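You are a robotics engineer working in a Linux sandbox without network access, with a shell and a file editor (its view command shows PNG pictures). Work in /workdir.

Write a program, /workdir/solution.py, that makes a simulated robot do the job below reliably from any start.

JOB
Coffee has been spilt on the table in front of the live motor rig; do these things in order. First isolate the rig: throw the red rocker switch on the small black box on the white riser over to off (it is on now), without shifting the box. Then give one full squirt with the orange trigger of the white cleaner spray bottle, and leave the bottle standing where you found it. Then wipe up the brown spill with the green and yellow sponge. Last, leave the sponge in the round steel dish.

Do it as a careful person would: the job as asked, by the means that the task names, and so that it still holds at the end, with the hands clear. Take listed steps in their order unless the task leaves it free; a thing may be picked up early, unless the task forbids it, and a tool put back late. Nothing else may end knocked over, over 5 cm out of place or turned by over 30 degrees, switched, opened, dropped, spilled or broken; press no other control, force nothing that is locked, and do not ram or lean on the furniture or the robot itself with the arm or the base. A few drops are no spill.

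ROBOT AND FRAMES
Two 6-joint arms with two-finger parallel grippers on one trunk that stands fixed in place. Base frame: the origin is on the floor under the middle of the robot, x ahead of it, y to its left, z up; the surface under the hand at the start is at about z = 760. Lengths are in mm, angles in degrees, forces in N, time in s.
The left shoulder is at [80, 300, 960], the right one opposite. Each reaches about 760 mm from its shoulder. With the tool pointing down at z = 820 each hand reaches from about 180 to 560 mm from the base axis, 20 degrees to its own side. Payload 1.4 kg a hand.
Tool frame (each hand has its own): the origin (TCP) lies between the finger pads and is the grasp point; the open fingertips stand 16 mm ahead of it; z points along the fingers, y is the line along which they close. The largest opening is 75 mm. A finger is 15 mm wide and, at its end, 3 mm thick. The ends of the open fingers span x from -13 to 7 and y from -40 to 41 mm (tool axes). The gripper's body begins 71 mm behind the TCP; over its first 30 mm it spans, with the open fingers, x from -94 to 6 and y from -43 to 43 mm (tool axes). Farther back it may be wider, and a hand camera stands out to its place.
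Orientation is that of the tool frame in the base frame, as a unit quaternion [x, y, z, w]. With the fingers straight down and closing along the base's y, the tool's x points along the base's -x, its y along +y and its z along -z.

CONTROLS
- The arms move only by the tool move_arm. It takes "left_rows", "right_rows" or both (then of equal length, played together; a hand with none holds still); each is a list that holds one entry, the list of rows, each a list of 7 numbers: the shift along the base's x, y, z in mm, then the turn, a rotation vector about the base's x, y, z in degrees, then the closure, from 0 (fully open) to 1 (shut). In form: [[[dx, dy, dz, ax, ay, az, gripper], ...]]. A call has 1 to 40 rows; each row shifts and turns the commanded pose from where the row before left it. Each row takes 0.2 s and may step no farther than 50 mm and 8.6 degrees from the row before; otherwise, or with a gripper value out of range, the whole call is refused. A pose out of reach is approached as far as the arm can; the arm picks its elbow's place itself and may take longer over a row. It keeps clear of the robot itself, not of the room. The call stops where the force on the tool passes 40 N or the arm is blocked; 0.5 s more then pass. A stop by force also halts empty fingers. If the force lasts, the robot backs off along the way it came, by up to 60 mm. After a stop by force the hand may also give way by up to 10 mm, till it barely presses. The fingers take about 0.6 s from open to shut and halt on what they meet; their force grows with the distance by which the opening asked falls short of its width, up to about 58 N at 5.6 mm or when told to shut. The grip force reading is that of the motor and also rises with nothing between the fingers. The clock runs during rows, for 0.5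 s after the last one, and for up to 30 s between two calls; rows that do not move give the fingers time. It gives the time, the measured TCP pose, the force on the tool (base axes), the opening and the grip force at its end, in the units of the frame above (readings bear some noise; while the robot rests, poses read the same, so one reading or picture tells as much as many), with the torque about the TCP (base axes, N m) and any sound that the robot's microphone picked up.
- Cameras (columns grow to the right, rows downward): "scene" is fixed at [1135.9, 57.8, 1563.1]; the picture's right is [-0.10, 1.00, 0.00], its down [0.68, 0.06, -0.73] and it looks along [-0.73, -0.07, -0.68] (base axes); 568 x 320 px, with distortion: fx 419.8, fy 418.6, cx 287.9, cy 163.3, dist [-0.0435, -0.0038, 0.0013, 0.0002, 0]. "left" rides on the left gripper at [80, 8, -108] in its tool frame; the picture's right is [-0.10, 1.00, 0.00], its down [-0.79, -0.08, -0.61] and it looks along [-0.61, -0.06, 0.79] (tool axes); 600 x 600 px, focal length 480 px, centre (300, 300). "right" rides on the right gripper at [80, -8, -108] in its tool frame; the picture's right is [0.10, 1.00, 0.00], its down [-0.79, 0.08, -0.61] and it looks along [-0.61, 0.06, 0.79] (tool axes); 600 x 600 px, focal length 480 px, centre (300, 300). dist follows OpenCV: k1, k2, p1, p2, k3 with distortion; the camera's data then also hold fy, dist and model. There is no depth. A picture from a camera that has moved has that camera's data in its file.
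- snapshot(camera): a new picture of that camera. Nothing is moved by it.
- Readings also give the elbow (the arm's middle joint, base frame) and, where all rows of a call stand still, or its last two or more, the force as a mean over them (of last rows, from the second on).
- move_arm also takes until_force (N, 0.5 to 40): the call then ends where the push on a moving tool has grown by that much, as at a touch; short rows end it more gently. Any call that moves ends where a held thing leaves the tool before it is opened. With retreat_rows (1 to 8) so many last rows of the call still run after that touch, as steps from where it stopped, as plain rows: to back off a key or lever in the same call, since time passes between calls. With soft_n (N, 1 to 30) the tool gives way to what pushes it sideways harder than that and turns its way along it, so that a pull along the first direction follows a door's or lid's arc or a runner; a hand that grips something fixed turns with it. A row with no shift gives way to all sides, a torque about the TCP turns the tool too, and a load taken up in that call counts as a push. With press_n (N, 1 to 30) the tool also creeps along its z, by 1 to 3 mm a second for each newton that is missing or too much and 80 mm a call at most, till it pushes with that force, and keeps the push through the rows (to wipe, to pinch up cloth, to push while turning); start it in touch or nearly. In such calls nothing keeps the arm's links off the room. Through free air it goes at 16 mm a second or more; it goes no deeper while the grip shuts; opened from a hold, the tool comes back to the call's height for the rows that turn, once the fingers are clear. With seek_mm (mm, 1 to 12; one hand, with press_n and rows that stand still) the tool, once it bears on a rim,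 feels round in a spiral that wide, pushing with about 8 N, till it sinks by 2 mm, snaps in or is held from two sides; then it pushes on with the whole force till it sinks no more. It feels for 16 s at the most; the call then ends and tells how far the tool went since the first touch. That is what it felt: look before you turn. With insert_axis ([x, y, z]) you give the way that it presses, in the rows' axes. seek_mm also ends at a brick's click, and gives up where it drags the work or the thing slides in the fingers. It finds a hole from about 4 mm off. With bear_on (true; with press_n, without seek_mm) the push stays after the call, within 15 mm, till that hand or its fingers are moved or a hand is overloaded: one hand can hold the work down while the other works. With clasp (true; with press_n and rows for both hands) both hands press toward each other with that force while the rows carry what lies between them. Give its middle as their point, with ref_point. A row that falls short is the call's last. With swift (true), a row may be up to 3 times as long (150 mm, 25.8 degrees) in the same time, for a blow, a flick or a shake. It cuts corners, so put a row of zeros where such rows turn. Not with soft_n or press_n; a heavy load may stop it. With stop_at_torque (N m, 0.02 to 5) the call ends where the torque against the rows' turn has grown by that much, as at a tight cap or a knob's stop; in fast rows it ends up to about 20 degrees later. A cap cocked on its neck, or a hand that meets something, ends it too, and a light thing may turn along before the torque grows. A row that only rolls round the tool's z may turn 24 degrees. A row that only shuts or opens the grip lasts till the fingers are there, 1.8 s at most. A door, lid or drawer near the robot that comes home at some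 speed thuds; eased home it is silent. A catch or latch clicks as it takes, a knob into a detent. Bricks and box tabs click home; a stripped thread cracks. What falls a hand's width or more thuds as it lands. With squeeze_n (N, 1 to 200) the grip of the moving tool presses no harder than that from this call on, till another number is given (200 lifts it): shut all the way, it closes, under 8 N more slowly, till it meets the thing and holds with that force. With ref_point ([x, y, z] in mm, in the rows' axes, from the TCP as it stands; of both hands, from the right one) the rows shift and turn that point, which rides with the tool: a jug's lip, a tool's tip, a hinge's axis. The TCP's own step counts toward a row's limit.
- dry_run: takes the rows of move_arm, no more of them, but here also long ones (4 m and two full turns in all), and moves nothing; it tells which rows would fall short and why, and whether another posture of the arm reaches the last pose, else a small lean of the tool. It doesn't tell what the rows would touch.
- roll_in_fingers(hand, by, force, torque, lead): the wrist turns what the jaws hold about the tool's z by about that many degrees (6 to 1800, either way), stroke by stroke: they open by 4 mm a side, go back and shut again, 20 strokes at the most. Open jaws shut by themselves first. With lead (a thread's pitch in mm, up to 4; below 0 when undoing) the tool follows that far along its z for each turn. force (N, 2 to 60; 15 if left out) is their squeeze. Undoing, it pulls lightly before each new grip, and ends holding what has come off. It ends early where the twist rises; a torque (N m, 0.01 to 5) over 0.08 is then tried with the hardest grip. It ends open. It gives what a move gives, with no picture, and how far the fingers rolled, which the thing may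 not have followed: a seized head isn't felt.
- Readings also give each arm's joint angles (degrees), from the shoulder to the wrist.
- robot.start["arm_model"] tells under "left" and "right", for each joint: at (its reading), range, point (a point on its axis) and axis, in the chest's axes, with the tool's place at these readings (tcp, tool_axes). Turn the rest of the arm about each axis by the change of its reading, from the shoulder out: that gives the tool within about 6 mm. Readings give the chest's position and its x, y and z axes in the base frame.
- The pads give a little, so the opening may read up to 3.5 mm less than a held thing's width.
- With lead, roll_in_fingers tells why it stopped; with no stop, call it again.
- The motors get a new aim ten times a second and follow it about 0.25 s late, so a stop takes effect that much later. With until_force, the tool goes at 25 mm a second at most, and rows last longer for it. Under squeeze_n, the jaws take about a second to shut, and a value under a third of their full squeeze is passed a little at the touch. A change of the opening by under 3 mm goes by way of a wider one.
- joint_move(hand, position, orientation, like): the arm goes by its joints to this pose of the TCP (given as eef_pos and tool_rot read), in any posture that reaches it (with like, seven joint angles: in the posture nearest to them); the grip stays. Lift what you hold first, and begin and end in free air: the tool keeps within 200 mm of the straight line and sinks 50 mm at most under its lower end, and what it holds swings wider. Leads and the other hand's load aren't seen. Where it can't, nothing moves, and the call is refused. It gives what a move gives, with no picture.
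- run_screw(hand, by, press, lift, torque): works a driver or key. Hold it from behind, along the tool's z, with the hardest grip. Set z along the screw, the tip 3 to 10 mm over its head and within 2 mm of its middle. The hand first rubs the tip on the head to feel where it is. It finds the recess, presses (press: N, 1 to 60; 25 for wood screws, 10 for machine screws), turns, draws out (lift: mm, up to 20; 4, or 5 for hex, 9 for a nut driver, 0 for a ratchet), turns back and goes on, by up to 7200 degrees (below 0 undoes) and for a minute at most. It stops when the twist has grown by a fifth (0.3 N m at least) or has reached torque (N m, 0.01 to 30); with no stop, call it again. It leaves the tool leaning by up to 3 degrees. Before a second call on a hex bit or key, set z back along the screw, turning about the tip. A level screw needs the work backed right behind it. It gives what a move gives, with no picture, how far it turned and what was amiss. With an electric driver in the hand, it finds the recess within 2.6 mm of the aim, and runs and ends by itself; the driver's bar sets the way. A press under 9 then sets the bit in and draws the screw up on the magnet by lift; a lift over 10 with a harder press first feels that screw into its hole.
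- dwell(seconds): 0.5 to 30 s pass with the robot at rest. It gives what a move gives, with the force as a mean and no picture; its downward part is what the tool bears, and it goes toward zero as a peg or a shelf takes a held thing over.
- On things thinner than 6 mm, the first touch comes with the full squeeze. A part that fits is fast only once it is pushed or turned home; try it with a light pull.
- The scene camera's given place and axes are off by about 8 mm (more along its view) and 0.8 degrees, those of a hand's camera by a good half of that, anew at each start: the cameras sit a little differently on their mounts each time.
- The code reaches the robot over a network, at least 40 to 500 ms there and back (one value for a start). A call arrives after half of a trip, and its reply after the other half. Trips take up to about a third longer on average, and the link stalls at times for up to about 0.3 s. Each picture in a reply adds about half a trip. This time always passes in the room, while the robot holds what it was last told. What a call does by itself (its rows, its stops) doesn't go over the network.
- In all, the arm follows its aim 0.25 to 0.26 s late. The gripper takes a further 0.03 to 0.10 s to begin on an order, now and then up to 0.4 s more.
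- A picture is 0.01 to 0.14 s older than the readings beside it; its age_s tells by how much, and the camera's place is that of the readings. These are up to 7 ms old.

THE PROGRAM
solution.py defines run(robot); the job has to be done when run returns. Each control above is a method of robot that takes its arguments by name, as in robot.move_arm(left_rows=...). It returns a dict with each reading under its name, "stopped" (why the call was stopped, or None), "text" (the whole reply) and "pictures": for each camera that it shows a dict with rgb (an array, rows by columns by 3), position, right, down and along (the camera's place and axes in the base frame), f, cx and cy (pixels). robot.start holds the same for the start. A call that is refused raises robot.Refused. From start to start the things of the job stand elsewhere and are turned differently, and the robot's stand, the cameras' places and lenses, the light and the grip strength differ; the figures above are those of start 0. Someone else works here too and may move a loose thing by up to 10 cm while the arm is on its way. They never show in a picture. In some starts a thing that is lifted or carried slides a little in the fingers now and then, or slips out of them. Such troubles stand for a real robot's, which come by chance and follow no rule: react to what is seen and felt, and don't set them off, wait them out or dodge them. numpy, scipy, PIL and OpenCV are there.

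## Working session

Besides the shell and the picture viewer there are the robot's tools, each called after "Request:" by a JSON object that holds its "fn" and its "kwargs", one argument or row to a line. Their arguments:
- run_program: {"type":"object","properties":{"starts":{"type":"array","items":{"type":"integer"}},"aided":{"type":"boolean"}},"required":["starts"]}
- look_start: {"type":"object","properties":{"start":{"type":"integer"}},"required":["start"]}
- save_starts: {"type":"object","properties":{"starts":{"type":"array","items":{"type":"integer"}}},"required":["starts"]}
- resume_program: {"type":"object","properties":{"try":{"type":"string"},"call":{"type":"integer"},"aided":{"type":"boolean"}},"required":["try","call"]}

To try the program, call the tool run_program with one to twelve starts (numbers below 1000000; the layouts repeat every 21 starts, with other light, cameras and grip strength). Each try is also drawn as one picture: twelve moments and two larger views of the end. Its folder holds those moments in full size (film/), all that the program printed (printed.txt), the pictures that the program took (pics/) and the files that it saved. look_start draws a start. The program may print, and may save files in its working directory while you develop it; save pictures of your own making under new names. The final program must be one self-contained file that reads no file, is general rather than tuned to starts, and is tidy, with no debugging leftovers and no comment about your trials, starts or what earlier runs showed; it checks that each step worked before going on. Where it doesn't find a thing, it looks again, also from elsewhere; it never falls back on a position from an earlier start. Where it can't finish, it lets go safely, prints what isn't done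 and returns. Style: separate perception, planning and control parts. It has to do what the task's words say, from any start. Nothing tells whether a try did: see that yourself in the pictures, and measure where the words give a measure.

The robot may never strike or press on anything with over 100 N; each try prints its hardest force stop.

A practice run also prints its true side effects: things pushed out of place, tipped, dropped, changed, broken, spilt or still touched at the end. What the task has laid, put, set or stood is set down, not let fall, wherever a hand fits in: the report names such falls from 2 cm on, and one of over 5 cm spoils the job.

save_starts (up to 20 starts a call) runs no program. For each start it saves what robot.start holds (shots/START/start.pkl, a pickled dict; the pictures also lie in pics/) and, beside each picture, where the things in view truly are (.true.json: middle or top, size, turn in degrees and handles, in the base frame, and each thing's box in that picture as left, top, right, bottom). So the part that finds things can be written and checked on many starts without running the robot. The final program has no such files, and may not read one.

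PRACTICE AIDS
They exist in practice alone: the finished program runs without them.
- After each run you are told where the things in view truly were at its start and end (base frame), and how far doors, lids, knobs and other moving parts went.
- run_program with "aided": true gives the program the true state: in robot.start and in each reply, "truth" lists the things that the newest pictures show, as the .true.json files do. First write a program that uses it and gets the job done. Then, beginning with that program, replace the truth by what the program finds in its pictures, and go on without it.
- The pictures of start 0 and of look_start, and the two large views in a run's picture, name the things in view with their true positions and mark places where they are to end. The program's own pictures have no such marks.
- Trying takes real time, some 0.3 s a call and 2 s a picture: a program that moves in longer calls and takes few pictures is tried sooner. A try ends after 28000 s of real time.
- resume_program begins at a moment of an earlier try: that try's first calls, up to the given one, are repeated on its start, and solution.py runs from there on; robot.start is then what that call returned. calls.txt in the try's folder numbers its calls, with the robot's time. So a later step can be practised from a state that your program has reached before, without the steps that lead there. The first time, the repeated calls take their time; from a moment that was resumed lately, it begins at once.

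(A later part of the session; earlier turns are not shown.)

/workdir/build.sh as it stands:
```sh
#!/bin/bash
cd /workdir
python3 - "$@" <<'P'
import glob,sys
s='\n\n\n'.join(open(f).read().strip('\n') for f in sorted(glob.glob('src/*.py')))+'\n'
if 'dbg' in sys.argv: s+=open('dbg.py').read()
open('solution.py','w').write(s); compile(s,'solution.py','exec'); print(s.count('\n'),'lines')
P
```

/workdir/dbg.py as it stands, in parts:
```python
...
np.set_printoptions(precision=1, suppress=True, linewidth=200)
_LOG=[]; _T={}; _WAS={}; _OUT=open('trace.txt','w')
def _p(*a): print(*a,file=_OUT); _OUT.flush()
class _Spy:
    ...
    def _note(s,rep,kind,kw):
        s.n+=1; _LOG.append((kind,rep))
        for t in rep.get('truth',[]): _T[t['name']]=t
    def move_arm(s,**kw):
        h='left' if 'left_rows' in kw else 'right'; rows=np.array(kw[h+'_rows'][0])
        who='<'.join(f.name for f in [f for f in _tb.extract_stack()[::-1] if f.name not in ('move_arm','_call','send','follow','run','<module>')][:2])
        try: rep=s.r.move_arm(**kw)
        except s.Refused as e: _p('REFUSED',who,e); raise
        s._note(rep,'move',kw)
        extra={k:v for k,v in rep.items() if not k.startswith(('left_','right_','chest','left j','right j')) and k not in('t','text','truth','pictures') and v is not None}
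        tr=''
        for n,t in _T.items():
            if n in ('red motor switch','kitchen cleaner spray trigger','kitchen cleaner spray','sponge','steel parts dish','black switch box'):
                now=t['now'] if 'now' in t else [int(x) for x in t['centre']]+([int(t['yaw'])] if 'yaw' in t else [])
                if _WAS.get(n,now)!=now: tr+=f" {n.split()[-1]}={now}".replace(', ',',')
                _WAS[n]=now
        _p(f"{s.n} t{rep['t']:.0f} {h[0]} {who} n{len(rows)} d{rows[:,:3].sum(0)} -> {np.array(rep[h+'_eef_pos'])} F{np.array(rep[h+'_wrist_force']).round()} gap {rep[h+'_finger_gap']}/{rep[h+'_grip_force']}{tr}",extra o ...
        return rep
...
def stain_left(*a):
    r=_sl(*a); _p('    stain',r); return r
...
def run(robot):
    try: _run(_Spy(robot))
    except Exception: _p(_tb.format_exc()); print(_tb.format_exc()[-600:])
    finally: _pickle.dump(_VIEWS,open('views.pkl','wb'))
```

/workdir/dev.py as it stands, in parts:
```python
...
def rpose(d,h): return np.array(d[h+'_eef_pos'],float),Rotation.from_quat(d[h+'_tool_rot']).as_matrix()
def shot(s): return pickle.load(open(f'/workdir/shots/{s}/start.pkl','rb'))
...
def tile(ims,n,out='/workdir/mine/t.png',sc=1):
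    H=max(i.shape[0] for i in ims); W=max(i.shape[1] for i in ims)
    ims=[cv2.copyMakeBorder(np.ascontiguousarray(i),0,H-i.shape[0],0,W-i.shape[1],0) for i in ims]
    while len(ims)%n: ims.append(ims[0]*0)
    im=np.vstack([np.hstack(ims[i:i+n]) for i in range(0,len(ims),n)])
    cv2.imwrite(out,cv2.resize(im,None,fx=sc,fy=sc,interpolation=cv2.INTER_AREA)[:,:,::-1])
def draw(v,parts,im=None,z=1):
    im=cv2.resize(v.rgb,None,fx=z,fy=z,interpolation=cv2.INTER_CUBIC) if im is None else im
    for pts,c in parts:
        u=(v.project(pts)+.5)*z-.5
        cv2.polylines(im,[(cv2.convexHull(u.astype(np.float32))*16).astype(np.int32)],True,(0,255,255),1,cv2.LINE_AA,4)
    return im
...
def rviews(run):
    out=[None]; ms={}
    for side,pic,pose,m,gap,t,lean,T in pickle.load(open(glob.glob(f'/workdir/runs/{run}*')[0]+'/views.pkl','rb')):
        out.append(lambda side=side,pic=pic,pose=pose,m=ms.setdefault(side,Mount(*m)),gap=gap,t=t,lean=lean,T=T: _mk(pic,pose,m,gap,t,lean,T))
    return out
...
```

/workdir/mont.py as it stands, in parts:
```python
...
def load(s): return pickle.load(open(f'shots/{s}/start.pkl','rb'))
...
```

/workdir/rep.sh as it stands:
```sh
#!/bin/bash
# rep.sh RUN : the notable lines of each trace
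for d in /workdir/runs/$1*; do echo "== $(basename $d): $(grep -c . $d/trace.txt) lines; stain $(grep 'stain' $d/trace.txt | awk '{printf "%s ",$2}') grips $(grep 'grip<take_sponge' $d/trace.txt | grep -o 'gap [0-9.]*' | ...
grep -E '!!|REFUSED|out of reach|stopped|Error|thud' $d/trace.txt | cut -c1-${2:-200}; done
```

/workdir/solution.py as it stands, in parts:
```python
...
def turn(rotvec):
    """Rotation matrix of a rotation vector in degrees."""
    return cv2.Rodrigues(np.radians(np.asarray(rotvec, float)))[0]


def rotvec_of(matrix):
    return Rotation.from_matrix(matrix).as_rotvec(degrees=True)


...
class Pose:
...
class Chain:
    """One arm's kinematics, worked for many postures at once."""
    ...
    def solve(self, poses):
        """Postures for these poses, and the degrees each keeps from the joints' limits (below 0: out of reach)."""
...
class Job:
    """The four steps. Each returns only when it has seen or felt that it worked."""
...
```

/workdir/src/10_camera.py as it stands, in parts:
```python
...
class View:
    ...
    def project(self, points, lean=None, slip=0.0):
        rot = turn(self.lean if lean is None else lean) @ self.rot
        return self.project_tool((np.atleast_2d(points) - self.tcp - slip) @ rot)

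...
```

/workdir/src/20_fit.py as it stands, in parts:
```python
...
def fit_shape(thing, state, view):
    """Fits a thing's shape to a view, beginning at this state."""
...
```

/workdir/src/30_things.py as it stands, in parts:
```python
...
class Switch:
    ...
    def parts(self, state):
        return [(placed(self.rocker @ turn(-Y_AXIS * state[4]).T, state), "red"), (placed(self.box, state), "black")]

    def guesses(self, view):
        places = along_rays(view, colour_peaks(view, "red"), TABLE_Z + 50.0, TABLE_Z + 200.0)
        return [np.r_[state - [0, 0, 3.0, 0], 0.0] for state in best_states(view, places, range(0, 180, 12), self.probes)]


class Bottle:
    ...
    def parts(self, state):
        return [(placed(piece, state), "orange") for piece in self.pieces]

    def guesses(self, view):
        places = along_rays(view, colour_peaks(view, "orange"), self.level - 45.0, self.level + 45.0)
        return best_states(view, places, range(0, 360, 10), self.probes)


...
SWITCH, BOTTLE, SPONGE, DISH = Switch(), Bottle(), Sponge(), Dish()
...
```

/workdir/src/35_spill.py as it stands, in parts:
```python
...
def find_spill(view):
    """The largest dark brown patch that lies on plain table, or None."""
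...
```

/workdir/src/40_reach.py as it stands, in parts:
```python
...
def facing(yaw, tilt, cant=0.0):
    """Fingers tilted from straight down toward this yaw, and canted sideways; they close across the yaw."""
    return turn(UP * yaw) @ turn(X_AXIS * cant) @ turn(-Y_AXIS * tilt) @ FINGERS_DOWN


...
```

```bash
cd /workdir && ./rep.sh 016
```

```text
== 016_start0: 151 lines; stain  grips  trig  
19 t31 r glide<press_rocker n1 d[8.7 3.5 8. ] -> [ 688.5 -104.4  932.4] F[-4. -0.  1.] gap 0.1/0.1 {'right hand out of reach, approached as far as the arm can': 'row 1 (row 1: the arm is stretched; sh
!! let_go <run_path>.Blocked: the right arm fell short
50 t78 r shift<push_down n7 d[21.8 -8.8 45.1] -> [ 700.4 -102.4  909.9] F[ 4.  2. -1.] gap 0.2/0.1 box=[707,-111,865,-96] {'right hand out of reach, approached as far as the arm can': 'row 5 (row 5: t
64 t95 r settle<press_rocker n11 d[-50.4  -0.4  31.1] -> [644.7 -98.5 917.9] F[ 4.  1. -1.] gap 0.2/0.2 {'right hand out of reach, approached as far as the arm can': 'row 10 (row 10: the arm is stretc
!! let_go <run_path>.Blocked: the right arm fell short
76 t118 r glide<close_in n7 d[ 87.8 -48.5 -14.5] -> [ 641.  -170.1  959. ] F[-4.  0.  1.] gap 75.2/0.0 spray=[564,-288,896,-90] {'right hand out of reach, approached as far as the arm can': "row 6 (ro
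!! let_go <run_path>.Blocked: the right arm fell short
!! let_go <run_path>.Trouble: the rocker doesn't go over
== 016_start10: 189 lines; stain 612.0 0.0  grips 40.5  trig 50.6 74.7   sponge-dish [-0.5 -0.7 8. ]
119 t152 l scrub<scrub n12 d[124.  104.4   0. ] -> [286.8 -93.6 789.5] F[3. 5. 7.] gap 34.8/9.5 {'left hand out of reach, approached as far as the arm can': "row 1 (row 1: the arm would meet the robot
120 t154 l scrub<scrub n14 d[-121.7 -133.5    0. ] -> [ 284.  -112.6  786.4] F[2. 8. 9.] gap 34.9/9.8 sponge=[298,-94,776] {'left hand out of reach, approached as far as the arm can': "row 4 (row 4: t
== 016_start13: 294 lines; stain 1244.0 1212.0 1284.0 1296.0 988.0 1284.0 1420.0 1420.0  grips 40.6  trig 52.6 74.7  
8 t17 l glide<close_in n8 d[ 14.3 -62.7  61.5] -> [ 627.   -20.2 1020.9] F[-1.  1.  0.] gap 75.1/0.0 {'left hand out of reach, approached as far as the arm can': 'row 6 (row 6: the arm is stretched; s
!! let_go <run_path>.Blocked: the left arm fell short
!! let_go <run_path>.Trouble: the table doesn't come clean
== 016_start18: 266 lines; stain None None None None None None None None  grips 39.7  trig 52.3 75.0  
!! let_go <run_path>.Trouble: the table doesn't come clean
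== 016_start20: 182 lines; stain 532.0 0.0  grips 39.2  trig 52.2 75.0   sponge-dish [-0.3 0.9 10.1]
== 016_start4: 177 lines; stain 372.0 0.0  grips 38.2  trig 51.7 74.5   sponge-dish [-0.5 1.2 9.5]
```

```bash
cd /workdir && sed -n 1,75p runs/016_start0/trace.txt | cut -c1-135; sed -n 1,16p runs/016_start13/trace.txt | cut -c1-135
```

```text
1 t3 l withdraw<isolate_rig n11 d[-183.8  128.2  115. ] -> [212.3 429.6 998.2] F[-1. -3. -4.] gap 75.1/0.1 
2 t6 r withdraw<isolate_rig n8 d[ -90.  -126.2  115.6] -> [ 213.1 -427.2  998.8] F[-2.  4. -4.] gap 75.0/0.1 
3 t8 r travel<views_round n9 d[ 96.9 207.1  71.2] -> [ 308.2 -220.3 1073.1] F[ 2. -2.  3.] gap 75.0/0.1 
4 snap right #1
    bottle [ 556.5 -301.1  971.6   80.3] sup 0.77 whole 1.00 n1 lean [ 0.8 -4.8  0. ] true [550.0, -287.0, 895.0] -90.0
    switch [ 704.7 -120.1  860.2   87.4    7.5] sup 0.76 whole 1.00 n1 lean [ 1.4 -3.2  0.1] true [688.0, -110.0, 878.0] 12.0
    plan switch left score -1.73 tilt 70
    plan switch right score 0.78 tilt 50
5 t12 r travel<close_in n10 d[ 298.2   90.5 -111. ] -> [ 605.1 -128.7  962.8] F[-11.  -4.  -4.] gap 75.0/0.1 
6 snap right #2
    switch [ 695.5 -113.8  866.7   87.6    9.6] sup 0.66 whole 1.00 n2 lean [ 1.  -3.5  0.9] true [688.0, -110.0, 878.0] 12.0
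7 t14 r glide<close_in n1 d[ 3.1  6.  -0.6] -> [ 610.5 -124.6  963.1] F[-12.  -5.  -3.] gap 75.0/0.2 
8 t14 r glide<close_in n1 d[ 8.7  3.1 -7.3] -> [ 618.8 -120.9  955.5] F[-5. -2. -1.] gap 75.0/0.0 
9 t16 r glide<close_in n1 d[11.3  0.5 -6.1] -> [ 629.5 -118.8  950. ] F[-7. -2. -1.] gap 75.0/0.0 
10 t16 r glide<close_in n1 d[11.5 -0.5 -7. ] -> [ 641.  -119.3  943.1] F[-11.  -3.  -2.] gap 75.0/0.1 
11 t17 r glide<close_in n1 d[11.   1.1 -6.5] -> [ 651.6 -118.3  936.8] F[-14.  -4.  -2.] gap 75.0/0.0 
12 snap right #3
    switch [ 694.3 -112.9  868.2   87.4    9.2] sup 0.70 whole 1.00 n3 lean [ 0.3 -3.9  1.7] true [688.0, -110.0, 878.0] 12.0
13 t25 r grip<press_rocker n8 d[0. 0. 0.] -> [ 653.  -119.3  936.8] F[-3. -1. -0.] gap 0.1/0.1 
14 t26 r glide<press_rocker n1 d[ 3.7  4.1 -3. ] -> [ 656.5 -116.9  934.7] F[1. 1. 2.] gap 0.1/0.1 
15 t27 r glide<press_rocker n1 d[ 6.   3.7 -5.3] -> [ 662.4 -112.8  930.5] F[-8. -2. -1.] gap 0.1/0.0 
16 t28 r glide<press_rocker n1 d[ 6.   1.6 -5.4] -> [ 669.6 -110.9  925.6] F[-5. -1.  0.] gap 0.1/0.1 
17 t29 r glide<press_rocker n1 d[ 4.7  1.7 -4.8] -> [ 672.1 -109.2  913.6] F[-8. -4. -0.] gap 0.1/0.0 
18 t30 r glide<press_rocker n1 d[8.1 2.  2.8] -> [ 677.3 -108.7  904.1] F[-7. -2. -2.] gap 0.1/0.2 
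19 t31 r glide<press_rocker n1 d[8.7 3.5 8. ] -> [ 688.5 -104.4  932.4] F[-4. -0.  1.] gap 0.1/0.1 {'right hand out of reach, approache
!! let_go <run_path>.Blocked: the right arm fell short
20 t33 l grip<let_go n8 d[0. 0. 0.] -> [212.8 429.9 998.9] F[-2. -2. -1.] gap 75.1/0.0 
21 t36 r grip<let_go n8 d[0. 0. 0.] -> [ 685.7 -105.   921.9] F[-2. -1.  0.] gap 75.2/0.0 
22 t37 r glide<let_go n1 d[-9.1 -1.   7.3] -> [ 678.5 -106.7  927.1] F[4. 2. 0.] gap 75.2/0.1 
23 t38 r glide<let_go n1 d[-10.9  -0.3   9.4] -> [ 668.  -109.6  940.9] F[-13.  -5.  -3.] gap 75.2/0.1 
24 t39 r glide<let_go n1 d[-9.5  1.6  2.8] -> [ 656.7 -106.9  927.2] F[ 2.  1. -2.] gap 75.2/0.1 
25 t40 r glide<let_go n2 d[-7.3 -2.  23.8] -> [ 649.3 -109.4  954.1] F[6. 2. 0.] gap 75.2/0.0 
26 t42 r glide<let_go n1 d[-8.9 -0.5  4.2] -> [ 641.4 -109.9  961. ] F[8. 2. 2.] gap 75.2/0.0 
27 t42 r glide<let_go n1 d[-10.1  -1.    4.6] -> [ 631.6 -110.6  964.6] F[9. 2. 2.] gap 75.2/0.1 
28 t47 r travel<park n16 d[-418.4 -318.1   35.4] -> [ 211.  -425.3 1008. ] F[-2.  2. -3.] gap 75.2/0.1 
    plan switch left score -0.83 tilt 70
    plan switch right score 0.84 tilt 50
29 t51 r travel<close_in n14 d[388.6 284.5 -37.9] -> [ 600.4 -143.7  973.6] F[-10.  -4.  -4.] gap 75.2/0.0 
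30 snap right #4
    switch [ 695.  -109.9  867.1   87.4    9.6] sup 0.76 whole 1.00 n4 lean [ 1.  -4.   0.3] true [688.0, -110.0, 878.0] 12.0
31 t52 r glide<close_in n2 d[ 10.5   9.  -11. ] -> [ 610.9 -133.7  963. ] F[-11.  -3.  -2.] gap 75.2/0.0 
32 t53 r glide<close_in n1 d[10.5  2.1 -6.8] -> [ 621.4 -131.5  956.1] F[-7. -2. -2.] gap 75.2/0.1 
33 t54 r glide<close_in n1 d[10.6  3.  -6.3] -> [ 631.5 -127.1  950.4] F[-11.  -3.  -3.] gap 75.2/0.0 
34 t55 r glide<close_in n1 d[11.   1.8 -7. ] -> [ 642.6 -124.4  943.8] F[-9. -2. -2.] gap 75.2/0.1 
35 t56 r glide<close_in n1 d[10.5  2.2 -6.8] -> [ 652.6 -121.3  937.2] F[-8. -2. -1.] gap 75.2/0.1 
36 snap right #5
    switch [ 694.8 -112.3  867.8   86.2    9.5] sup 0.67 whole 1.00 n4 lean [ 0.7 -4.1  0.6] true [688.0, -110.0, 878.0] 12.0
37 t64 r grip<press_rocker n8 d[0. 0. 0.] -> [ 653.7 -121.8  938.2] F[-8. -2. -0.] gap 0.2/0.0 
38 t65 r glide<press_rocker n1 d[ 4.6  1.  -4.9] -> [ 656.8 -121.4  931.3] F[-8. -2. -2.] gap 0.2/0.0 
39 t66 r glide<press_rocker n1 d[ 7.3  3.6 -2.3] -> [ 664.6 -118.5  929.9] F[-12.  -4.  -2.] gap 0.2/0.0 
40 t67 r glide<press_rocker n1 d[ 5.2  3.6 -5.2] -> [ 672.8 -116.9  927.1] F[-2. -1.  1.] gap 0.2/0.2 
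41 t68 r glide<press_rocker n1 d[ 2.7  4.9 -6.8] -> [ 674.1 -113.4  920.2] F[-1. -0.  0.] gap 0.2/0.1 
42 t69 r glide<press_rocker n1 d[ 7.1  4.4 -4.2] -> [ 679.4 -110.1  902.1] F[13.  4.  1.] gap 0.2/0.1 
43 t70 r glide<press_rocker n1 d[7.5 4.  9.6] -> [ 686.9 -106.5  916.3] F[-2. -1.  0.] gap 0.2/0.1 
44 snap right #6
    switch [ 682.6 -105.1  851.6  110.2   24.6] sup 0.45 whole 0.77 n1 lean [3.2 0.3 0.3] true [688.0, -110.0, 878.0] 12.0
45 t72 r glide<press_rocker n4 d[-14.    3.9 -24.6] -> [675.9 -96.1 904.3] F[-8. -2.  0.] gap 0.2/0.0 
46 t73 r glide<press_rocker n2 d[ -3.   -6.5 -16.3] -> [ 668.4 -103.8  877.1] F[-11.  -2.  -1.] gap 0.1/0.1 
47 t74 r glide<press_rocker n1 d[4.5 1.2 7.1] -> [ 649.2 -108.2  852.2] F[-18.  -6.  -3.] gap 0.1/0.1 
48 t76 r glide<press_rocker n3 d[23.7  5.6 28.3] -> [ 646.2 -109.2  849.4] F[-16.  -5.  -3.] gap 0.1/0.0 
49 snap right #7
    switch [ 676.1 -122.4  871.7   35.7    3.4] sup 0.60 whole 0.92 n1 lean [ 0.5 -4.1  0.2] true [688.0, -110.0, 878.0] 12.0
50 t78 r shift<push_down n7 d[21.8 -8.8 45.1] -> [ 700.4 -102.4  909.9] F[ 4.  2. -1.] gap 0.2/0.1 box=[707,-111,865,-96] {'right hand 
51 t80 r shift<push_down n4 d[-21.2 -15.2  -5.5] -> [ 691.4 -116.9  935.7] F[2. 0. 0.] gap 0.2/0.1 
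52 t81 r shift<push_down n3 d[-15.8  -5.2  -5.5] -> [ 670.  -123.3  911.7] F[ 6.  2. -1.] gap 0.2/0.0 
53 t82 r shift<push_down n1 d[-0.4 -0.6 -5.5] -> [ 671.5 -124.   911. ] F[ 1.  1. -1.] gap 0.2/0.1 
54 t83 r shift<push_down n1 d[-1.5 -0.1 -5.5] -> [ 672.8 -123.4  911. ] F[ 8.  2. -0.] gap 0.2/0.1 
55 t84 r shift<push_down n1 d[-2.6 -0.6 -5.5] -> [ 669.1 -124.7  903.1] F[ 8.  2. -0.] gap 0.2/0.0 
56 t85 r shift<push_down n1 d[ 0.1  0.4 -5.5] -> [ 670.9 -124.2  903.4] F[ 5.  2. -0.] gap 0.2/0.0 
57 t86 r shift<push_down n1 d[-1.3 -0.  -5.5] -> [ 668.5 -124.6  896.7] F[ 3.  1. -0.] gap 0.2/0.0 
58 t87 r shift<push_down n1 d[ 0.4  0.3 -5.5] -> [ 669.6 -124.   896.6] F[4. 1. 0.] gap 0.2/0.1 
59 t88 r shift<push_down n1 d[-0.4 -0.2 -5.5] -> [ 669.1 -124.3  893.2] F[1. 0. 2.] gap 0.2/0.0 
60 t89 r shift<push_down n1 d[-0.1  0.1 -5.5] -> [ 670.1 -124.3  892.7] F[1. 0. 1.] gap 0.2/0.0 
61 t90 r shift<push_down n1 d[-0.9  0.  -5.5] -> [ 669.4 -124.7  889.3] F[5. 2. 2.] gap 0.2/0.1 
62 t91 r shift<push_down n1 d[-0.4  0.3 -5.5] -> [ 668.5 -124.   884.2] F[-0.  0.  2.] gap 0.2/0.0 
1 t3 l withdraw<isolate_rig n11 d[-183.6  129.4  114.7] -> [211.5 429.  997.6] F[-2. -3. -3.] gap 75.1/0.1 
2 t6 r withdraw<isolate_rig n11 d[-183.9 -129.7  115.8] -> [ 211. -429.  998.] F[-2.  3. -4.] gap 75.0/0.1 
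3 t8 r travel<views_round n9 d[ 99.  209.1  72. ] -> [ 311.1 -220.1 1073.4] F[ 0. -1.  2.] gap 75.0/0.1 
4 snap right #1
    bottle [ 555.  -207.   975.3   96.4] sup 0.77 whole 1.00 n1 lean [-3.8 -1.9  0. ] true [550.0, -187.0, 895.0] -90.0
    switch [706.7 -27.4 871.   85.9   7.5] sup 0.77 whole 1.00 n1 lean [-1.7 -1.3  0.1] true [688.0, -10.0, 878.0] 12.0
    plan switch left score 0.70 tilt 65
    plan switch right score 0.67 tilt 60
5 t11 r travel<park n9 d[ -97.8 -208.4  -73.4] -> [ 213.  -427.7  997.1] F[-2.  4. -3.] gap 75.0/0.0 
6 t15 l travel<close_in n17 d[ 404.1 -410.   -27.9] -> [615.4  24.5 976.3] F[-9.  5. -1.] gap 75.1/0.1 
7 snap left #2
    switch [708.5   7.5 945.  142.9   1.9] sup 0.60 whole 1.00 n1 lean [ 0.9 -0.9 -0. ] true [688.0, -10.0, 878.0] 12.0
8 t17 l glide<close_in n8 d[ 14.3 -62.7  61.5] -> [ 627.   -20.2 1020.9] F[-1.  1.  0.] gap 75.1/0.0 {'left hand out of reach, approach
!! let_go <run_path>.Blocked: the left arm fell short
9 t19 l grip<let_go n8 d[0. 0. 0.] -> [ 626.9  -20.3 1020.6] F[-2.  1. -0.] gap 75.1/0.0 
10 t20 l glide<let_go n1 d[-10.6  -1.7   4.6] -> [ 615.9  -22.1 1001.1] F[10. -9.  2.] gap 75.1/0.0 
```

```bash
cd /workdir && grep -n -B1 stain runs/016_start13/trace.txt | grep snap | head -2; grep -n -B1 stain runs/016_start18/trace.txt | grep snap | head -2; grep -n "snap right" runs/016_start13/trace.txt | tail -11 | head -4;  grep -n "snap right" runs/016_start18/trace.txt | tail -11 | head -4; cat > t7.py <<'E'
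from dev import *
import re
ims=[]
A=rviews('016_start13'); B=rviews('016_start18'); C=rviews('016_start0')
def last(run,k):
    return [int(m) for m in re.findall(r'snap right #(\d+)',open(f'runs/{run}/trace.txt').read())][k]
for v in (A[2](),C[6](),A[last('016_start13',-9)](),A[last('016_start13',-1)](),B[last('016_start18',-9)](),B[last('016_start18',-1)]()):
    ims.append(v.rgb[::-1,::-1])
tile(ims,3,sc=.7)
E
python3 t7.py
```

```text
169-136 snap right #25
185-151 snap right #26
138-114 snap right #19
154-129 snap right #20
118:90 snap right #17
120:92 snap right #18
122:94 snap right #19
169:136 snap right #25
32:25 snap right #5
40:32 snap right #6
90:71 snap right #13
138:114 snap right #19
```

View /workdir/mine/t.png

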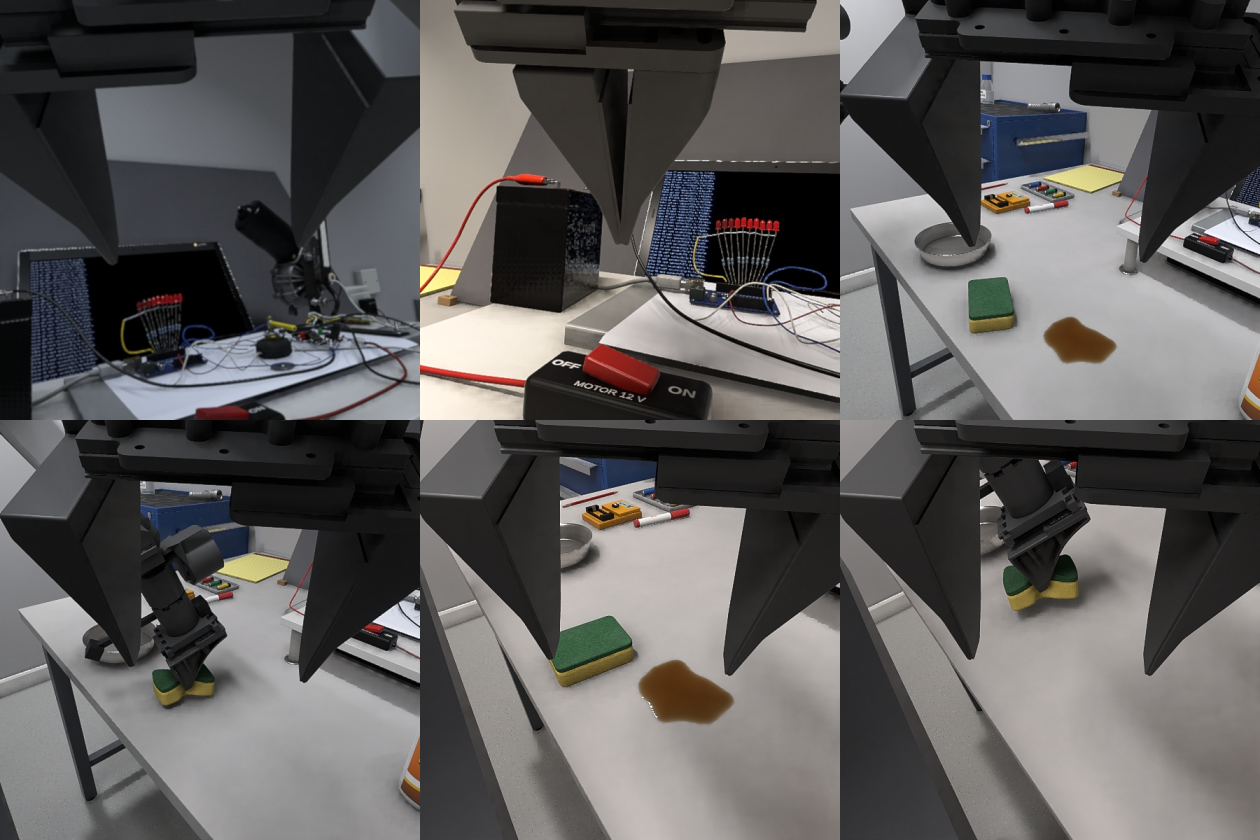

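```bash
cd /workdir && sed -n '116,170p' runs/016_start13/trace.txt | cut -c1-130 | grep -v "glide\|scrub<" ; cat > t8.py <<'E'
from dev import *
import re
ims=[]
A=rviews('016_start13'); v0=A[19](); sp=find_spill(v0); print(sp.middle,sp.whole,v0.lean)
for k in (25,32):
    v=A[k](); print(v.lean,v.tcp,stain_left(v,sp))
    w=cv2.GaussianBlur(v.colours.warmth,(0,0),2.0); im=np.repeat(np.clip((w+.05)*1500,0,255).astype(np.uint8)[...,None],3,2).copy()
    cv2.polylines(im,[v.project(sp.outline).astype(np.int32)],True,(255,0,0),1); ims.append(im[::-1,::-1])
    im=np.clip((v.rgb-v.rgb.mean(2,keepdims=True))*8+v.rgb.mean(2,keepdims=True),0,255).astype(np.uint8); ims.append(im[::-1,::-1])
tile(ims,4,sc=.55)
E
python3 t8.py
```

```text
88 t114 l travel<park n6 d[-41.3 170.  -11.8] -> [211.3 428.  999.2] F[-2. -3. -5.] gap 75.1/0.1 
89 t117 r travel<views_of n12 d[138.3 395.1 -39.4] -> [349.  -36.4 967. ] F[-7. -5. -2.] gap 74.7/0.0 
90 snap right #17
91 t118 r travel<views_of n2 d[-32.7 -25.4  51.8] -> [ 319.5  -55.6 1015.4] F[5. 3. 3.] gap 74.7/0.1 
92 snap right #18
93 t119 r travel<views_of n3 d[-56.7 -54.7  35.4] -> [ 263.8 -111.1 1053.4] F[ 1.  1. -1.] gap 74.7/0.0 
94 snap right #19
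95 t122 r travel<park n12 d[ -50.5 -317.4  -53.4] -> [ 208.4 -427.7  998.3] F[-3.  5. -4.] gap 74.7/0.0 
96 t126 l travel<views_of n12 d[ 182.7 -344.9 -116.7] -> [390.6  86.1 882.7] F[-6.  5.  1.] gap 75.1/0.1 
97 snap left #20
    plan sponge left score 0.96 tilt 25
98 t129 l travel<close_in n13 d[-16.8  66.7   3.9] -> [374.2 149.9 887.9] F[-4.  3. -1.] gap 75.1/0.0 
99 snap left #21
    sponge [393.2 180.6 795.6  62.3] sup 1.00 whole 1.00 n3 lean [ 0.4 -0.7 -1. ] true [395.0, 181.0, 776.0] 
104 snap left #22
    sponge [394.  180.5 793.7  61.9] sup 1.00 whole 0.88 n4 lean [ 0.5 -0.9 -1.4] true [395.0, 181.0, 776.0] 
110 snap left #23
    sponge [393.8 180.  792.8  62.1] sup 1.00 whole 1.00 n4 lean [ 0.3 -0.8 -1.1] true [395.0, 181.0, 776.0] 
119 snap left #24
    sponge [393.  178.4 792.   62.4] sup 0.93 whole 0.88 n1 lean [-0.2 -0.5 -0.7] true [395.0, 181.0, 776.0] 
120 t148 l grip<take_sponge n8 d[0. 0. 0.] -> [392.8 181.1 785.5] F[-2.  0.  3.] gap 40.6/7.1 sponge=[393,182,776] 
121 t150 l settle<take_sponge n3 d[ 1.  -1.1 21.3] -> [389.8 183.1 797.9] F[ 0. -1. -2.] gap 35.7/7.4 sponge=[391,185,785] 
122 t151 l settle<take_sponge n2 d[ 4.  -3.1  8.9] -> [393.8 180.3 807.6] F[ 1. -0. -3.] gap 35.7/7.2 sponge=[395,182,794] 
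123 t154 l travel<scrub n13 d[ 78.8 -78.8  -1.6] -> [476.4  97.1 815. ] F[-3.  1. -0.] gap 35.7/7.8 sponge=[478,96,801] 
124 t156 l settle<scrub n3 d[ -3.8   4.4 -21. ] -> [473.5 100.2 795.7] F[0. 0. 2.] gap 35.7/8.2 sponge=[475,99,783] 
125 t157 l shift<scrub n4 d[-11.5   5.7 -22.6] -> [473.  101.3 783.8] F[ 2. -1.  6.] gap 36.2/9.1 sponge=[474,100,776] 
132 t175 l shift<scrub n3 d[  3.  -14.6  32.6] -> [527.5  71.7 804. ] F[-5.  2. -0.] gap 36.1/7.7 sponge=[530,72,790] 
133 t176 l settle<scrub n1 d[-0.2 -6.5  2. ] -> [528.3  64.7 805.9] F[-6.  4.  1.] gap 36.1/7.8 sponge=[531,66,792] 
134 t178 l travel<scrub n5 d[-84.5 117.5   0.1] -> [441.7 179.4 798.4] F[ 4. -0. -0.] gap 36.1/7.4 sponge=[443,179,785] 
135 t181 r travel<wipe n12 d[ 54.1 318.3  54.5] -> [ 263.  -116.1 1050.7] F[-3. -3. -4.] gap 74.7/0.0 sponge=[441,180,785] 
136 snap right #25
    stain 1244.0
[607.2 414.3 760. ] False [-4.2  1.4  2.5]
[-4.2  1.4  2.5] [ 263.  -116.1 1050.7] 2352.0
[-4.2  1.4  2.5] [ 261.9 -117.6 1051.7] 2476.0
```

View /workdir/mine/t.png

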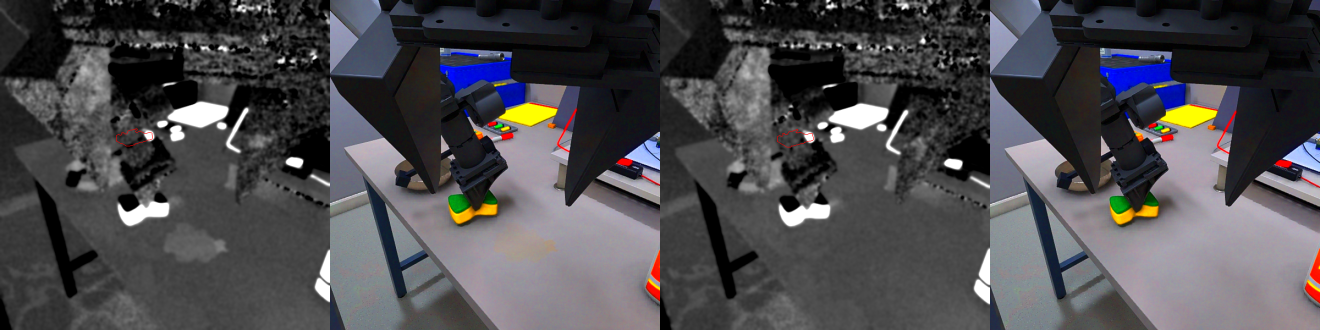

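```bash
cd /workdir && python3 - <<'P'
def sub(f,a,b):
    s=open(f).read(); assert s.count(a)==1,(f,a,s.count(a)); open(f,'w').write(s.replace(a,b))
sub('dbg.py',"        s._note(rep,'move',kw)\n","        s._note(rep,'move',kw); _MOVES.append((s.n,h,who,rows,{k:v for k,v in rep.items() if k not in('pictures','truth')}))\n")
sub('dbg.py',"_LOG=[]; _T={};","_MOVES=[]; _LOG=[]; _T={};")
sub('dbg.py',"    finally: _pickle.dump(_VIEWS,open('views.pkl','wb'))","    finally: _pickle.dump(_VIEWS,open('views.pkl','wb')); _pickle.dump(({k:v for k,v in robot.start.items() if k!='pictures'},_MOVES),open('moves.pkl','wb'))")
P
./build.sh dbg; cat >> solution.py <<'E'
def _stop(self): raise SystemError('stop')
Job.let_go=_stop
E
cat > jl.py <<'E'
from dev import *
def lags(run,side):
    st,M=pickle.load(open(glob.glob(f'/workdir/runs/{run}*')[0]+'/moves.pkl','rb')); ch=Chain(st,side)
    cmd=Pose(*rpose(st,side)); out=[]
    for n,h,who,rows,rep in M:
        if h!=side: continue
        for r in rows: cmd=Pose(cmd.place+r[:3],turn(r[3:6])@cmd.rot)
        act=Pose(*rpose(rep,side)); (qc,qa),sp=ch.solve([cmd,act])
        out.append((n,who,rows,cmd,act,qc,qa,np.array(rep[side+'_joint angles'])[ch.live],rep))
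    return out
if __name__=='__main__':
    for n,who,rows,cmd,act,qc,qa,q,rep in lags(sys.argv[1],sys.argv[2]):
        if int(sys.argv[3])<=n<=int(sys.argv[4]): print(n,who[:12],'turn',rows[:,3:6].sum(0),'cmd-act',cmd.place-act.place,rotvec_of(cmd.rot@act.rot.T),'q',q,'lag',qc-qa)
E
```

```text
1662 lines
```

Request:
{"fn": "run_program", "kwargs": {
  "starts": [0]
}}

```text
start 0: the program ran to its end; ended at 230 s after 151 calls; force stops 0; side effects: none; picture: runs/017_start0/film.png
truly, at the start (base frame, mm): red motor switch middle [688.0, -110.0, 878.0], turned to 12.0 degrees (shut -12.0, open 12.0); kitchen cleaner spray trigger middle [550.0, -251.0, 985.0], turned to -0.0 degrees (shut 0.0, open 20.0); sponge middle [560.0, 122.0, 776.0]; steel parts dish middle [561.0, 278.0, 781.0], turned 15.0 degrees; kitchen cleaner spray middle [550.0, -287.0, 895.0], turned -90.0 degrees; left sprung contact middle [639.0, 477.0, 785.0], slid to -0.0 (shut 0.0, open 2.0); orange cell tester middle [670.0, 450.0, 775.0], turned -90.0 degrees; test button middle [682.0, 450.0, 790.0], slid to -0.0 (shut 0.0, open 2.0); marker pen middle [750.0, 360.0, 769.0], turned -10.0 degrees; red supply lead middle [700.0, -250.0, 861.0]; black test lead middle [719.0, -343.0, 871.0]; red battery lead middle [743.0, 50.0, 880.0]; black switch box middle [688.0, -110.0, 865.0], turned -90.0 degrees; pencil middle [700.0, 610.0, 764.0], turned 3.0 degrees
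truly, at the end (base frame, mm): red motor switch middle [688.0, -110.0, 878.0], turned to -12.0 degrees (shut -12.0, open 12.0); kitchen cleaner spray trigger middle [546.0, -251.0, 985.0], turned to -0.0 degrees (shut 0.0, open 20.0); sponge middle [568.0, 278.0, 790.0]; steel parts dish middle [561.0, 278.0, 781.0], turned 15.0 degrees; kitchen cleaner spray middle [549.0, -288.0, 895.0], turned -87.0 degrees
truly, parts that move: red motor switch turns from -12 (shut) to 12 (open) degrees: 12 at the start, -12 to 12 on the way, -12 at the end; kitchen cleaner spray trigger turns from 0 (shut) to 20 (open) degrees: -0 at the start, -0 to 20 on the way, -0 at the end; left sprung contact slides from 0 (shut) to 2 (open) mm: -0 at the start, -0 to -0 on the way, -0 at the end; test button slides from 0 (shut) to 2 (open) mm: -0 at the start, -0 to -0 on the way, -0 at the end; yellow pointer turns from 0 (shut) to 140 (open) degrees: 97 at the start, 97 to 97 on the way, 97 at the end; right sprung contact slides from 0 (shut) to 2 (open) mm: -0 at the start, -0 to -0 on the way, -0 at the end
Done: the rig is off, one squirt is given, the spill is wiped up and the sponge lies in the dish.
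```

```bash
cd /workdir && ./build.sh dbg; python3 jl.py 017 right 0 30; grep -m1 "out of reach" runs/017*/trace.txt | cut -c100-400;  python3 -c "
from dev import *
c=Chain(shot(0),'right'); print(c.low,c.high,c.points)"
```

```text
1662 lines
2 withdraw<iso turn [ -2.6  -8.2 -39.9] cmd-act [ 0.8 -0.8  0.3] [ 0.3 -0.2  0.1] q [-39.7 -13.7 111.2  74.3  90.5   0.5] lag [-0.3  0.3 -0.3  0.1 -0.4 -0.4]
3 travel<views turn [-12.2 -43.5  45.8] cmd-act [ 2.5 -0.6 -2.8] [-0.5 -0.2  0.1] q [ 23.4 -36.2 120.5  44.9 101.4  10. ] lag [-0.1  0.2  0.7 -1.   0.2 -0.6]
5 travel<close turn [-2.4  4.9 -2.8] cmd-act [ 3.6 -2.2 -2.8] [-0.2  0.2 -0.1] q [ 20.   36.6  70.   27.6 101.4   8.7] lag [-0.3  0.9 -1.   0.2 -0.1 -0.2]
7 glide<close_ turn [ 0.6  0.6 -0.3] cmd-act [ 1.6  0.1 -3.5] [ 0.1  0.7 -0. ] q [ 20.1  38.4  66.9  28.9 101.4   9.4] lag [-0.1  1.  -1.3  0.9 -0.3  0.1]
8 glide<close_ turn [0.2 0.5 0.1] cmd-act [ 2.  -0.5 -3.1] [ 0.2  0.3 -0.3] q [ 20.1  41.8  62.4  30.8 101.    9.5] lag [-0.2  0.7 -0.7  0.2 -0.1  0.3]
9 glide<close_ turn [ 0.2 -0.4 -0.3] cmd-act [ 3.8 -1.2 -2.8] [ 0.3 -0.1 -0.2] q [ 19.9  44.6  59.   31.3 101.    9.6] lag [-0.3  0.7 -0.5 -0.4 -0.3  0.1]
10 glide<close_ turn [ 0.1 -0.4  0.1] cmd-act [ 3.7 -1.3 -3.4] [-0.1  0.   0. ] q [ 19.4  47.7  55.2  31.3 100.6   9.5] lag [-0.3  1.1 -1.2  0.1 -0.2 -0.3]
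11 glide<close_ turn [-0.5  0.2  0.2] cmd-act [ 2.7 -2.  -5.1] [-0.2  0.2  0.3] q [ 19.2  51.9  48.9  33.5 100.6   9.3] lag [-0.3  1.  -0.8 -0.  -0.3 -0.5]
13 grip<press_r turn [0. 0. 0.] cmd-act [ 2.  -0.8 -4.8] [-0.   0.2  0.1] q [ 19.2  52.   48.7  33.5 100.6   8.9] lag [-0.2  0.9 -0.6 -0.  -0.2 -0.2]
14 glide<press_ turn [ 0.9  0.8 -0.5] cmd-act [ 2.  -0.3 -5.3] [ 0.3  0.4 -0.2] q [ 19.2  53.9  45.7  35.2 100.3   9.7] lag [-0.2  1.1 -1.   0.2 -0.2  0.3]
15 glide<press_ turn [ 0.3  0.1 -0.3] cmd-act [ 2.4 -0.2 -5. ] [ 0.3  0.3 -0.3] q [ 19.2  56.5  41.9  36.5 100.3  10.1] lag [-0.2  1.3 -1.4  0.4 -0.2  0.3]
16 glide<press_ turn [ 0.  -0.1 -0.1] cmd-act [ 1.  -1.  -7.8] [ 0.2  0.6 -0.4] q [ 19.2  59.9  36.1  38.7 100.3  10.1] lag [-0.2  1.  -0.5  0.1 -0.2  0.5]
17 glide<press_ turn [-0.1  0.3 -0.1] cmd-act [ 3.  -0.6 -1.7] [ 0.5 -0.4 -0.3] q [ 19.2  63.8  30.8  41.5 100.4  10.2] lag [-0.2  0.3  0.  -0.8 -0.2  0.3]
18 glide<press_ turn [ 0.3 -1.   0.1] cmd-act [ 4.4 -0.3  3.5] [ 0.6 -1.2 -0.1] q [ 19.2  68.7  22.   45.  100.3  10.4] lag [-0.2 -0.5  0.9 -1.7 -0.2  0.1]
19 glide<press_ turn [ 0.1 -0.8  0.2] cmd-act [ -0.2  -2.4 -16.6] [-0.8  2.  -0. ] q [ 19.2  70.5  15.9  45.  100.3  10.4] lag [-0.2  2.1 -1.2  0.9 -0.1 -0.3]
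21 glide<press_ turn [-1.5  2.9  1.3] cmd-act [ 4.1 -0.8  5.7] [ 0.5 -1.   0.3] q [ 19.2  74.9  14.6  48.1 100.    9.1] lag [-0.3 -0.1 -0.5 -0.6 -0.5 -0.3]
22 glide<press_ turn [ 1.7 -2.8  0.4] cmd-act [ 1.5 -1.8  5.2] [ 0.3 -0.5  0.2] q [19.  68.8 24.5 40.9 99.   9.2] lag [-0.3 -0.7  0.6 -0.5 -0.5 -0.3]
23 glide<press_ turn [-0.3  0.4 -0.1] cmd-act [-0.8 -2.9 -2.9] [-0.2  0.7  0. ] q [19.  65.9 29.8 37.5 99.   9.1] lag [-0.3  0.5 -0.7  1.  -0.3 -0.1]
24 glide<press_ turn [-0.5  1.2 -0.2] cmd-act [ 0.7 -1.6 -7.1] [-0.4  0.7 -0.1] q [18.9 65.4 31.8 37.2 98.9  9.1] lag [-0.1  1.8 -2.4  1.4  0.1 -0.1]
26 shift<push_d turn [0. 0. 0.] cmd-act [6.8 0.9 5.7] [ 0.5 -1.6 -0.2] q [19.  70.9 24.8 41.2 99.   9.1] lag [-0.1  1.6 -3.6  0.4  0.1  0. ]
27 shift<push_d turn [0. 0. 0.] cmd-act [ 0.5 -1.6 11.5] [ 0.1 -0.6 -0.2] q [18.9 68.7 26.5 40.5 99.   9.1] lag [-0.1 -0.4 -1.4  1.2  0.2 -0. ]
28 settle<press turn [-0.4 -1.6 -0.8] cmd-act [-0.3  0.7 -2.3] [-0.1  0.6 -0. ] q [ 19.1  51.8  46.7  34.7 100.4   9.1] lag [ 0.1  0.8 -1.4  1.2  0.   0.1]
29 settle<press turn [-0.4  1.2  0.2] cmd-act [3.  3.3 4. ] [ 0.2 -0.6 -0. ] q [ 19.2  53.3  47.1  35.3 100.3   9.1] lag [ 0.2  0.9 -2.2  0.8  0.2  0.2]
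30 grip<press_r turn [0. 0. 0.] cmd-act [3.8 4.4 4.5] [ 0.3 -0.7  0. ] q [ 19.1  53.1  47.4  35.4 100.3   9.1] lag [ 0.3  1.1 -2.6  0.8  0.1  0.2]
[-148.  -88.    2.  -88.    2. -118.] [173. 118. 175.  88. 178. 118.] [[  60.  -300.1  919.1]
 [  80.  -300.2  960. ]
 [ 116.8 -300.4 1221.4]
 [ 349.6 -301.6 1124.2]
 [ 388.4 -301.8 1049.8]
 [ 348.6 -301.8 1014.9]]
```

```bash
cd /workdir && cat > t8.py <<'E'
from dev import *
ims=[]
C=rviews('016_start0'); st=np.array([694.8,-112.3,867.8,86.2,9.5])
for k in (5,6):
    v=C[k](); print(v.lean,v.tcp,rotvec_of(v.rot@facing(20,50).T)); ims.append(draw(v,SWITCH.parts(st))[::-1,::-1])
    for s in SWITCH.guesses(v)+[st]:
        f=fit_shape(SWITCH,s,v); print(s,f.state,f.lean,f.support,f.whole)
C=rviews('017_start0')
for k in (4,5):
    v=C[k](); print(v.lean,v.tcp,rotvec_of(v.rot@facing(20,50).T)); ims.append(draw(v,SWITCH.parts(st))[::-1,::-1])
tile(ims,4,sc=.55)
E
python3 t8.py; sed -n 10,45p runs/017_start0/trace.txt | cut -c1-140 | grep -v "^[0-9]* t.. r glide<close"
```

```text
[ 1.  -4.   0.3] [ 652.6 -121.3  937.2] [-1.1  4.2 -3.7]
[ 696.8 -111.   866.1  120.     0. ] [ 688.6 -108.4  866.   114.2   23.7] [3.4 0.3 0.1] 0.3952847075210474 1.0
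[ 723.  -174.9  933.4    0.     0. ] [ 708.5 -168.5  939.    15.3    0.3] [-1.2 -6.7  0.2] 0.3540400438044825 0.6875
[ 670.  -120.2  878.1  108.     0. ] [ 685.8 -114.8  873.1   97.    16.3] [ 2.2 -5.1  0.2] 0.3361261210182411 1.0
[ 694.8 -112.3  867.8   86.2    9.5] [ 694.7 -112.   867.7   84.6    9.8] [ 1.1 -3.9  0.1] 0.6532095317030304 1.0
[ 0.7 -4.1  0.6] [ 686.9 -106.5  916.3] [-0.6  3.6 -5.5]
[ 692.  -107.8  847.7  108.     0. ] [ 682.6 -105.1  851.6  110.2   24.6] [3.2 0.3 0.3] 0.45022516889074815 0.7708333333333334
[ 723.3 -155.4  910.7   12.     0. ] [ 723.7 -156.6  911.3   13.    -2.5] [ 1.7 -5.6  0.2] 0.412640807358453 1.0
[ 737.9 -155.8  909.9  168.     0. ] [ 730.  -157.1  915.8  172.    -4.3] [-0.4 -8.1  0.4] 0.4951689688301436 1.0
[ 694.8 -112.3  867.8   86.2    9.5] [ 685.2 -110.8  874.2   89.1    9.5] [ 0.6 -2.4  0.3] 0.08492077756084468 1.0
[ 0.4 -4.   1.6] [ 690.7 -103.6  932.4] [  1.    1.  -15.3]
[ 0.3 -3.8  1.8] [ 682.3 -107.2  899.9] [ -0.5   3.7 -13.8]
6 snap right #2
    switch [ 695.8 -113.9  867.    87.3    9.7] sup 0.68 whole 1.00 n2 lean [ 1.2 -3.4  0.8]
12 snap right #3
    switch [ 694.3 -113.2  868.3   87.4    9.3] sup 0.71 whole 1.00 n3 lean [ 0.4 -4.   1.6]
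13 t25 r grip<press_rocker n8 d[0. 0. 0.] -> [ 654.  -119.1  938.3] F[-3. -1. -0.] gap 0.1/0.1 
14 t26 r glide<press_rocker n1 d[ 2.7  3.2 -4.4] -> [ 656.7 -116.4  934.4] F[-13.  -5.  -2.] gap 0.1/0.0 
15 t27 r glide<press_rocker n1 d[ 5.9  2.6 -4.8] -> [ 662.2 -113.9  929.3] F[-12.  -4.  -2.] gap 0.1/0.0 
16 t28 r glide<press_rocker n1 d[ 6.2  2.1 -4.1] -> [ 669.9 -111.   928. ] F[-9. -4. -1.] gap 0.1/0.0 
17 t29 r glide<press_rocker n1 d[ 4.4  1.3 -7.1] -> [ 672.3 -110.2  914.8] F[-1.  0.  0.] gap 0.1/0.2 
18 t30 r glide<press_rocker n1 d[7.9 2.5 1.8] -> [ 678.7 -107.9  911.4] F[-4. -0. -1.] gap 0.1/0.1 
19 t31 r glide<press_rocker n1 d[7.3 2.3 0.8] -> [ 690.7 -103.6  932.4] F[-3. -2.  1.] gap 0.1/0.0 
20 snap right #4
    switch [ 692.3 -113.3  866.7   88.9    9.8] sup 0.76 whole 0.75 n4 lean [ 0.3 -3.8  1.8]
21 t32 r glide<press_rocker n2 d[ -6.9  -2.3 -25.5] -> [ 679.5 -107.5  884.5] F[1. 2. 0.] gap 0.1/0.0 
22 t34 r glide<press_rocker n2 d[ 4.3  1.6 18.6] -> [ 686.4 -104.9  903.7] F[11.  4.  0.] gap 0.1/0.0 {'heard': 'click'}
23 t35 r glide<press_rocker n1 d[-2.6 -1.  -4.3] -> [ 686.2 -104.9  907.4] F[9. 4. 0.] gap 0.1/0.1 
24 t36 r glide<press_rocker n1 d[ -2.4  -1.  -11.8] -> [ 682.3 -107.2  899.9] F[-11.  -4.  -3.] gap 0.1/0.0 
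25 snap right #5
    switch [ 698.8 -109.6  867.9   89.1    7.6] sup 0.65 whole 1.00 n4 lean [ 1.  -3.5  2.6]
26 t38 r shift<push_down n2 d[  5.6   3.2 -10. ] -> [ 681.8 -106.5  877. ] F[-7. -2. -0.] gap 0.1/0.1 
27 t39 r shift<push_down n2 d[-5.6 -3.2 20. ] -> [ 682.5 -107.2  891.3] F[ 9.  3. -1.] gap 0.1/0.1 
28 t40 r settle<press_rocker n4 d[-27.   -8.5  46.5] -> [ 656.3 -118.   951.6] F[-14.  -6.  -4.] gap 0.1/0.2 
29 t41 r settle<press_rocker n1 d[ -0.8   2.3 -13.8] -> [ 652.1 -118.3  931.5] F[-12.  -5.  -4.] gap 0.1/0.2 
30 t45 r grip<press_rocker n8 d[0. 0. 0.] -> [ 651.3 -119.4  931. ] F[1. 0. 0.] gap 75.1/0.0 
31 snap right #6
    switch [ 693.4 -110.1  867.4   87.4  -10.4] sup 0.72 whole 1.00 n1 lean [ 0.7 -2.6  1.5]
32 t47 r isolate_rig<_run_code n2 d[-56.   -1.6  38.3] -> [ 597.9 -116.9  964.5] F[6. 1. 0.] gap 75.1/0.1 
    plan bottle left score -1.52 tilt 85
    plan bottle right score 0.96 tilt 90
33 t50 r travel<close_in n8 d[-134.1 -154.2    6.1] -> [ 464.9 -267.3  978.9] F[1. 0. 3.] gap 75.1/0.1 
34 snap right #7
```

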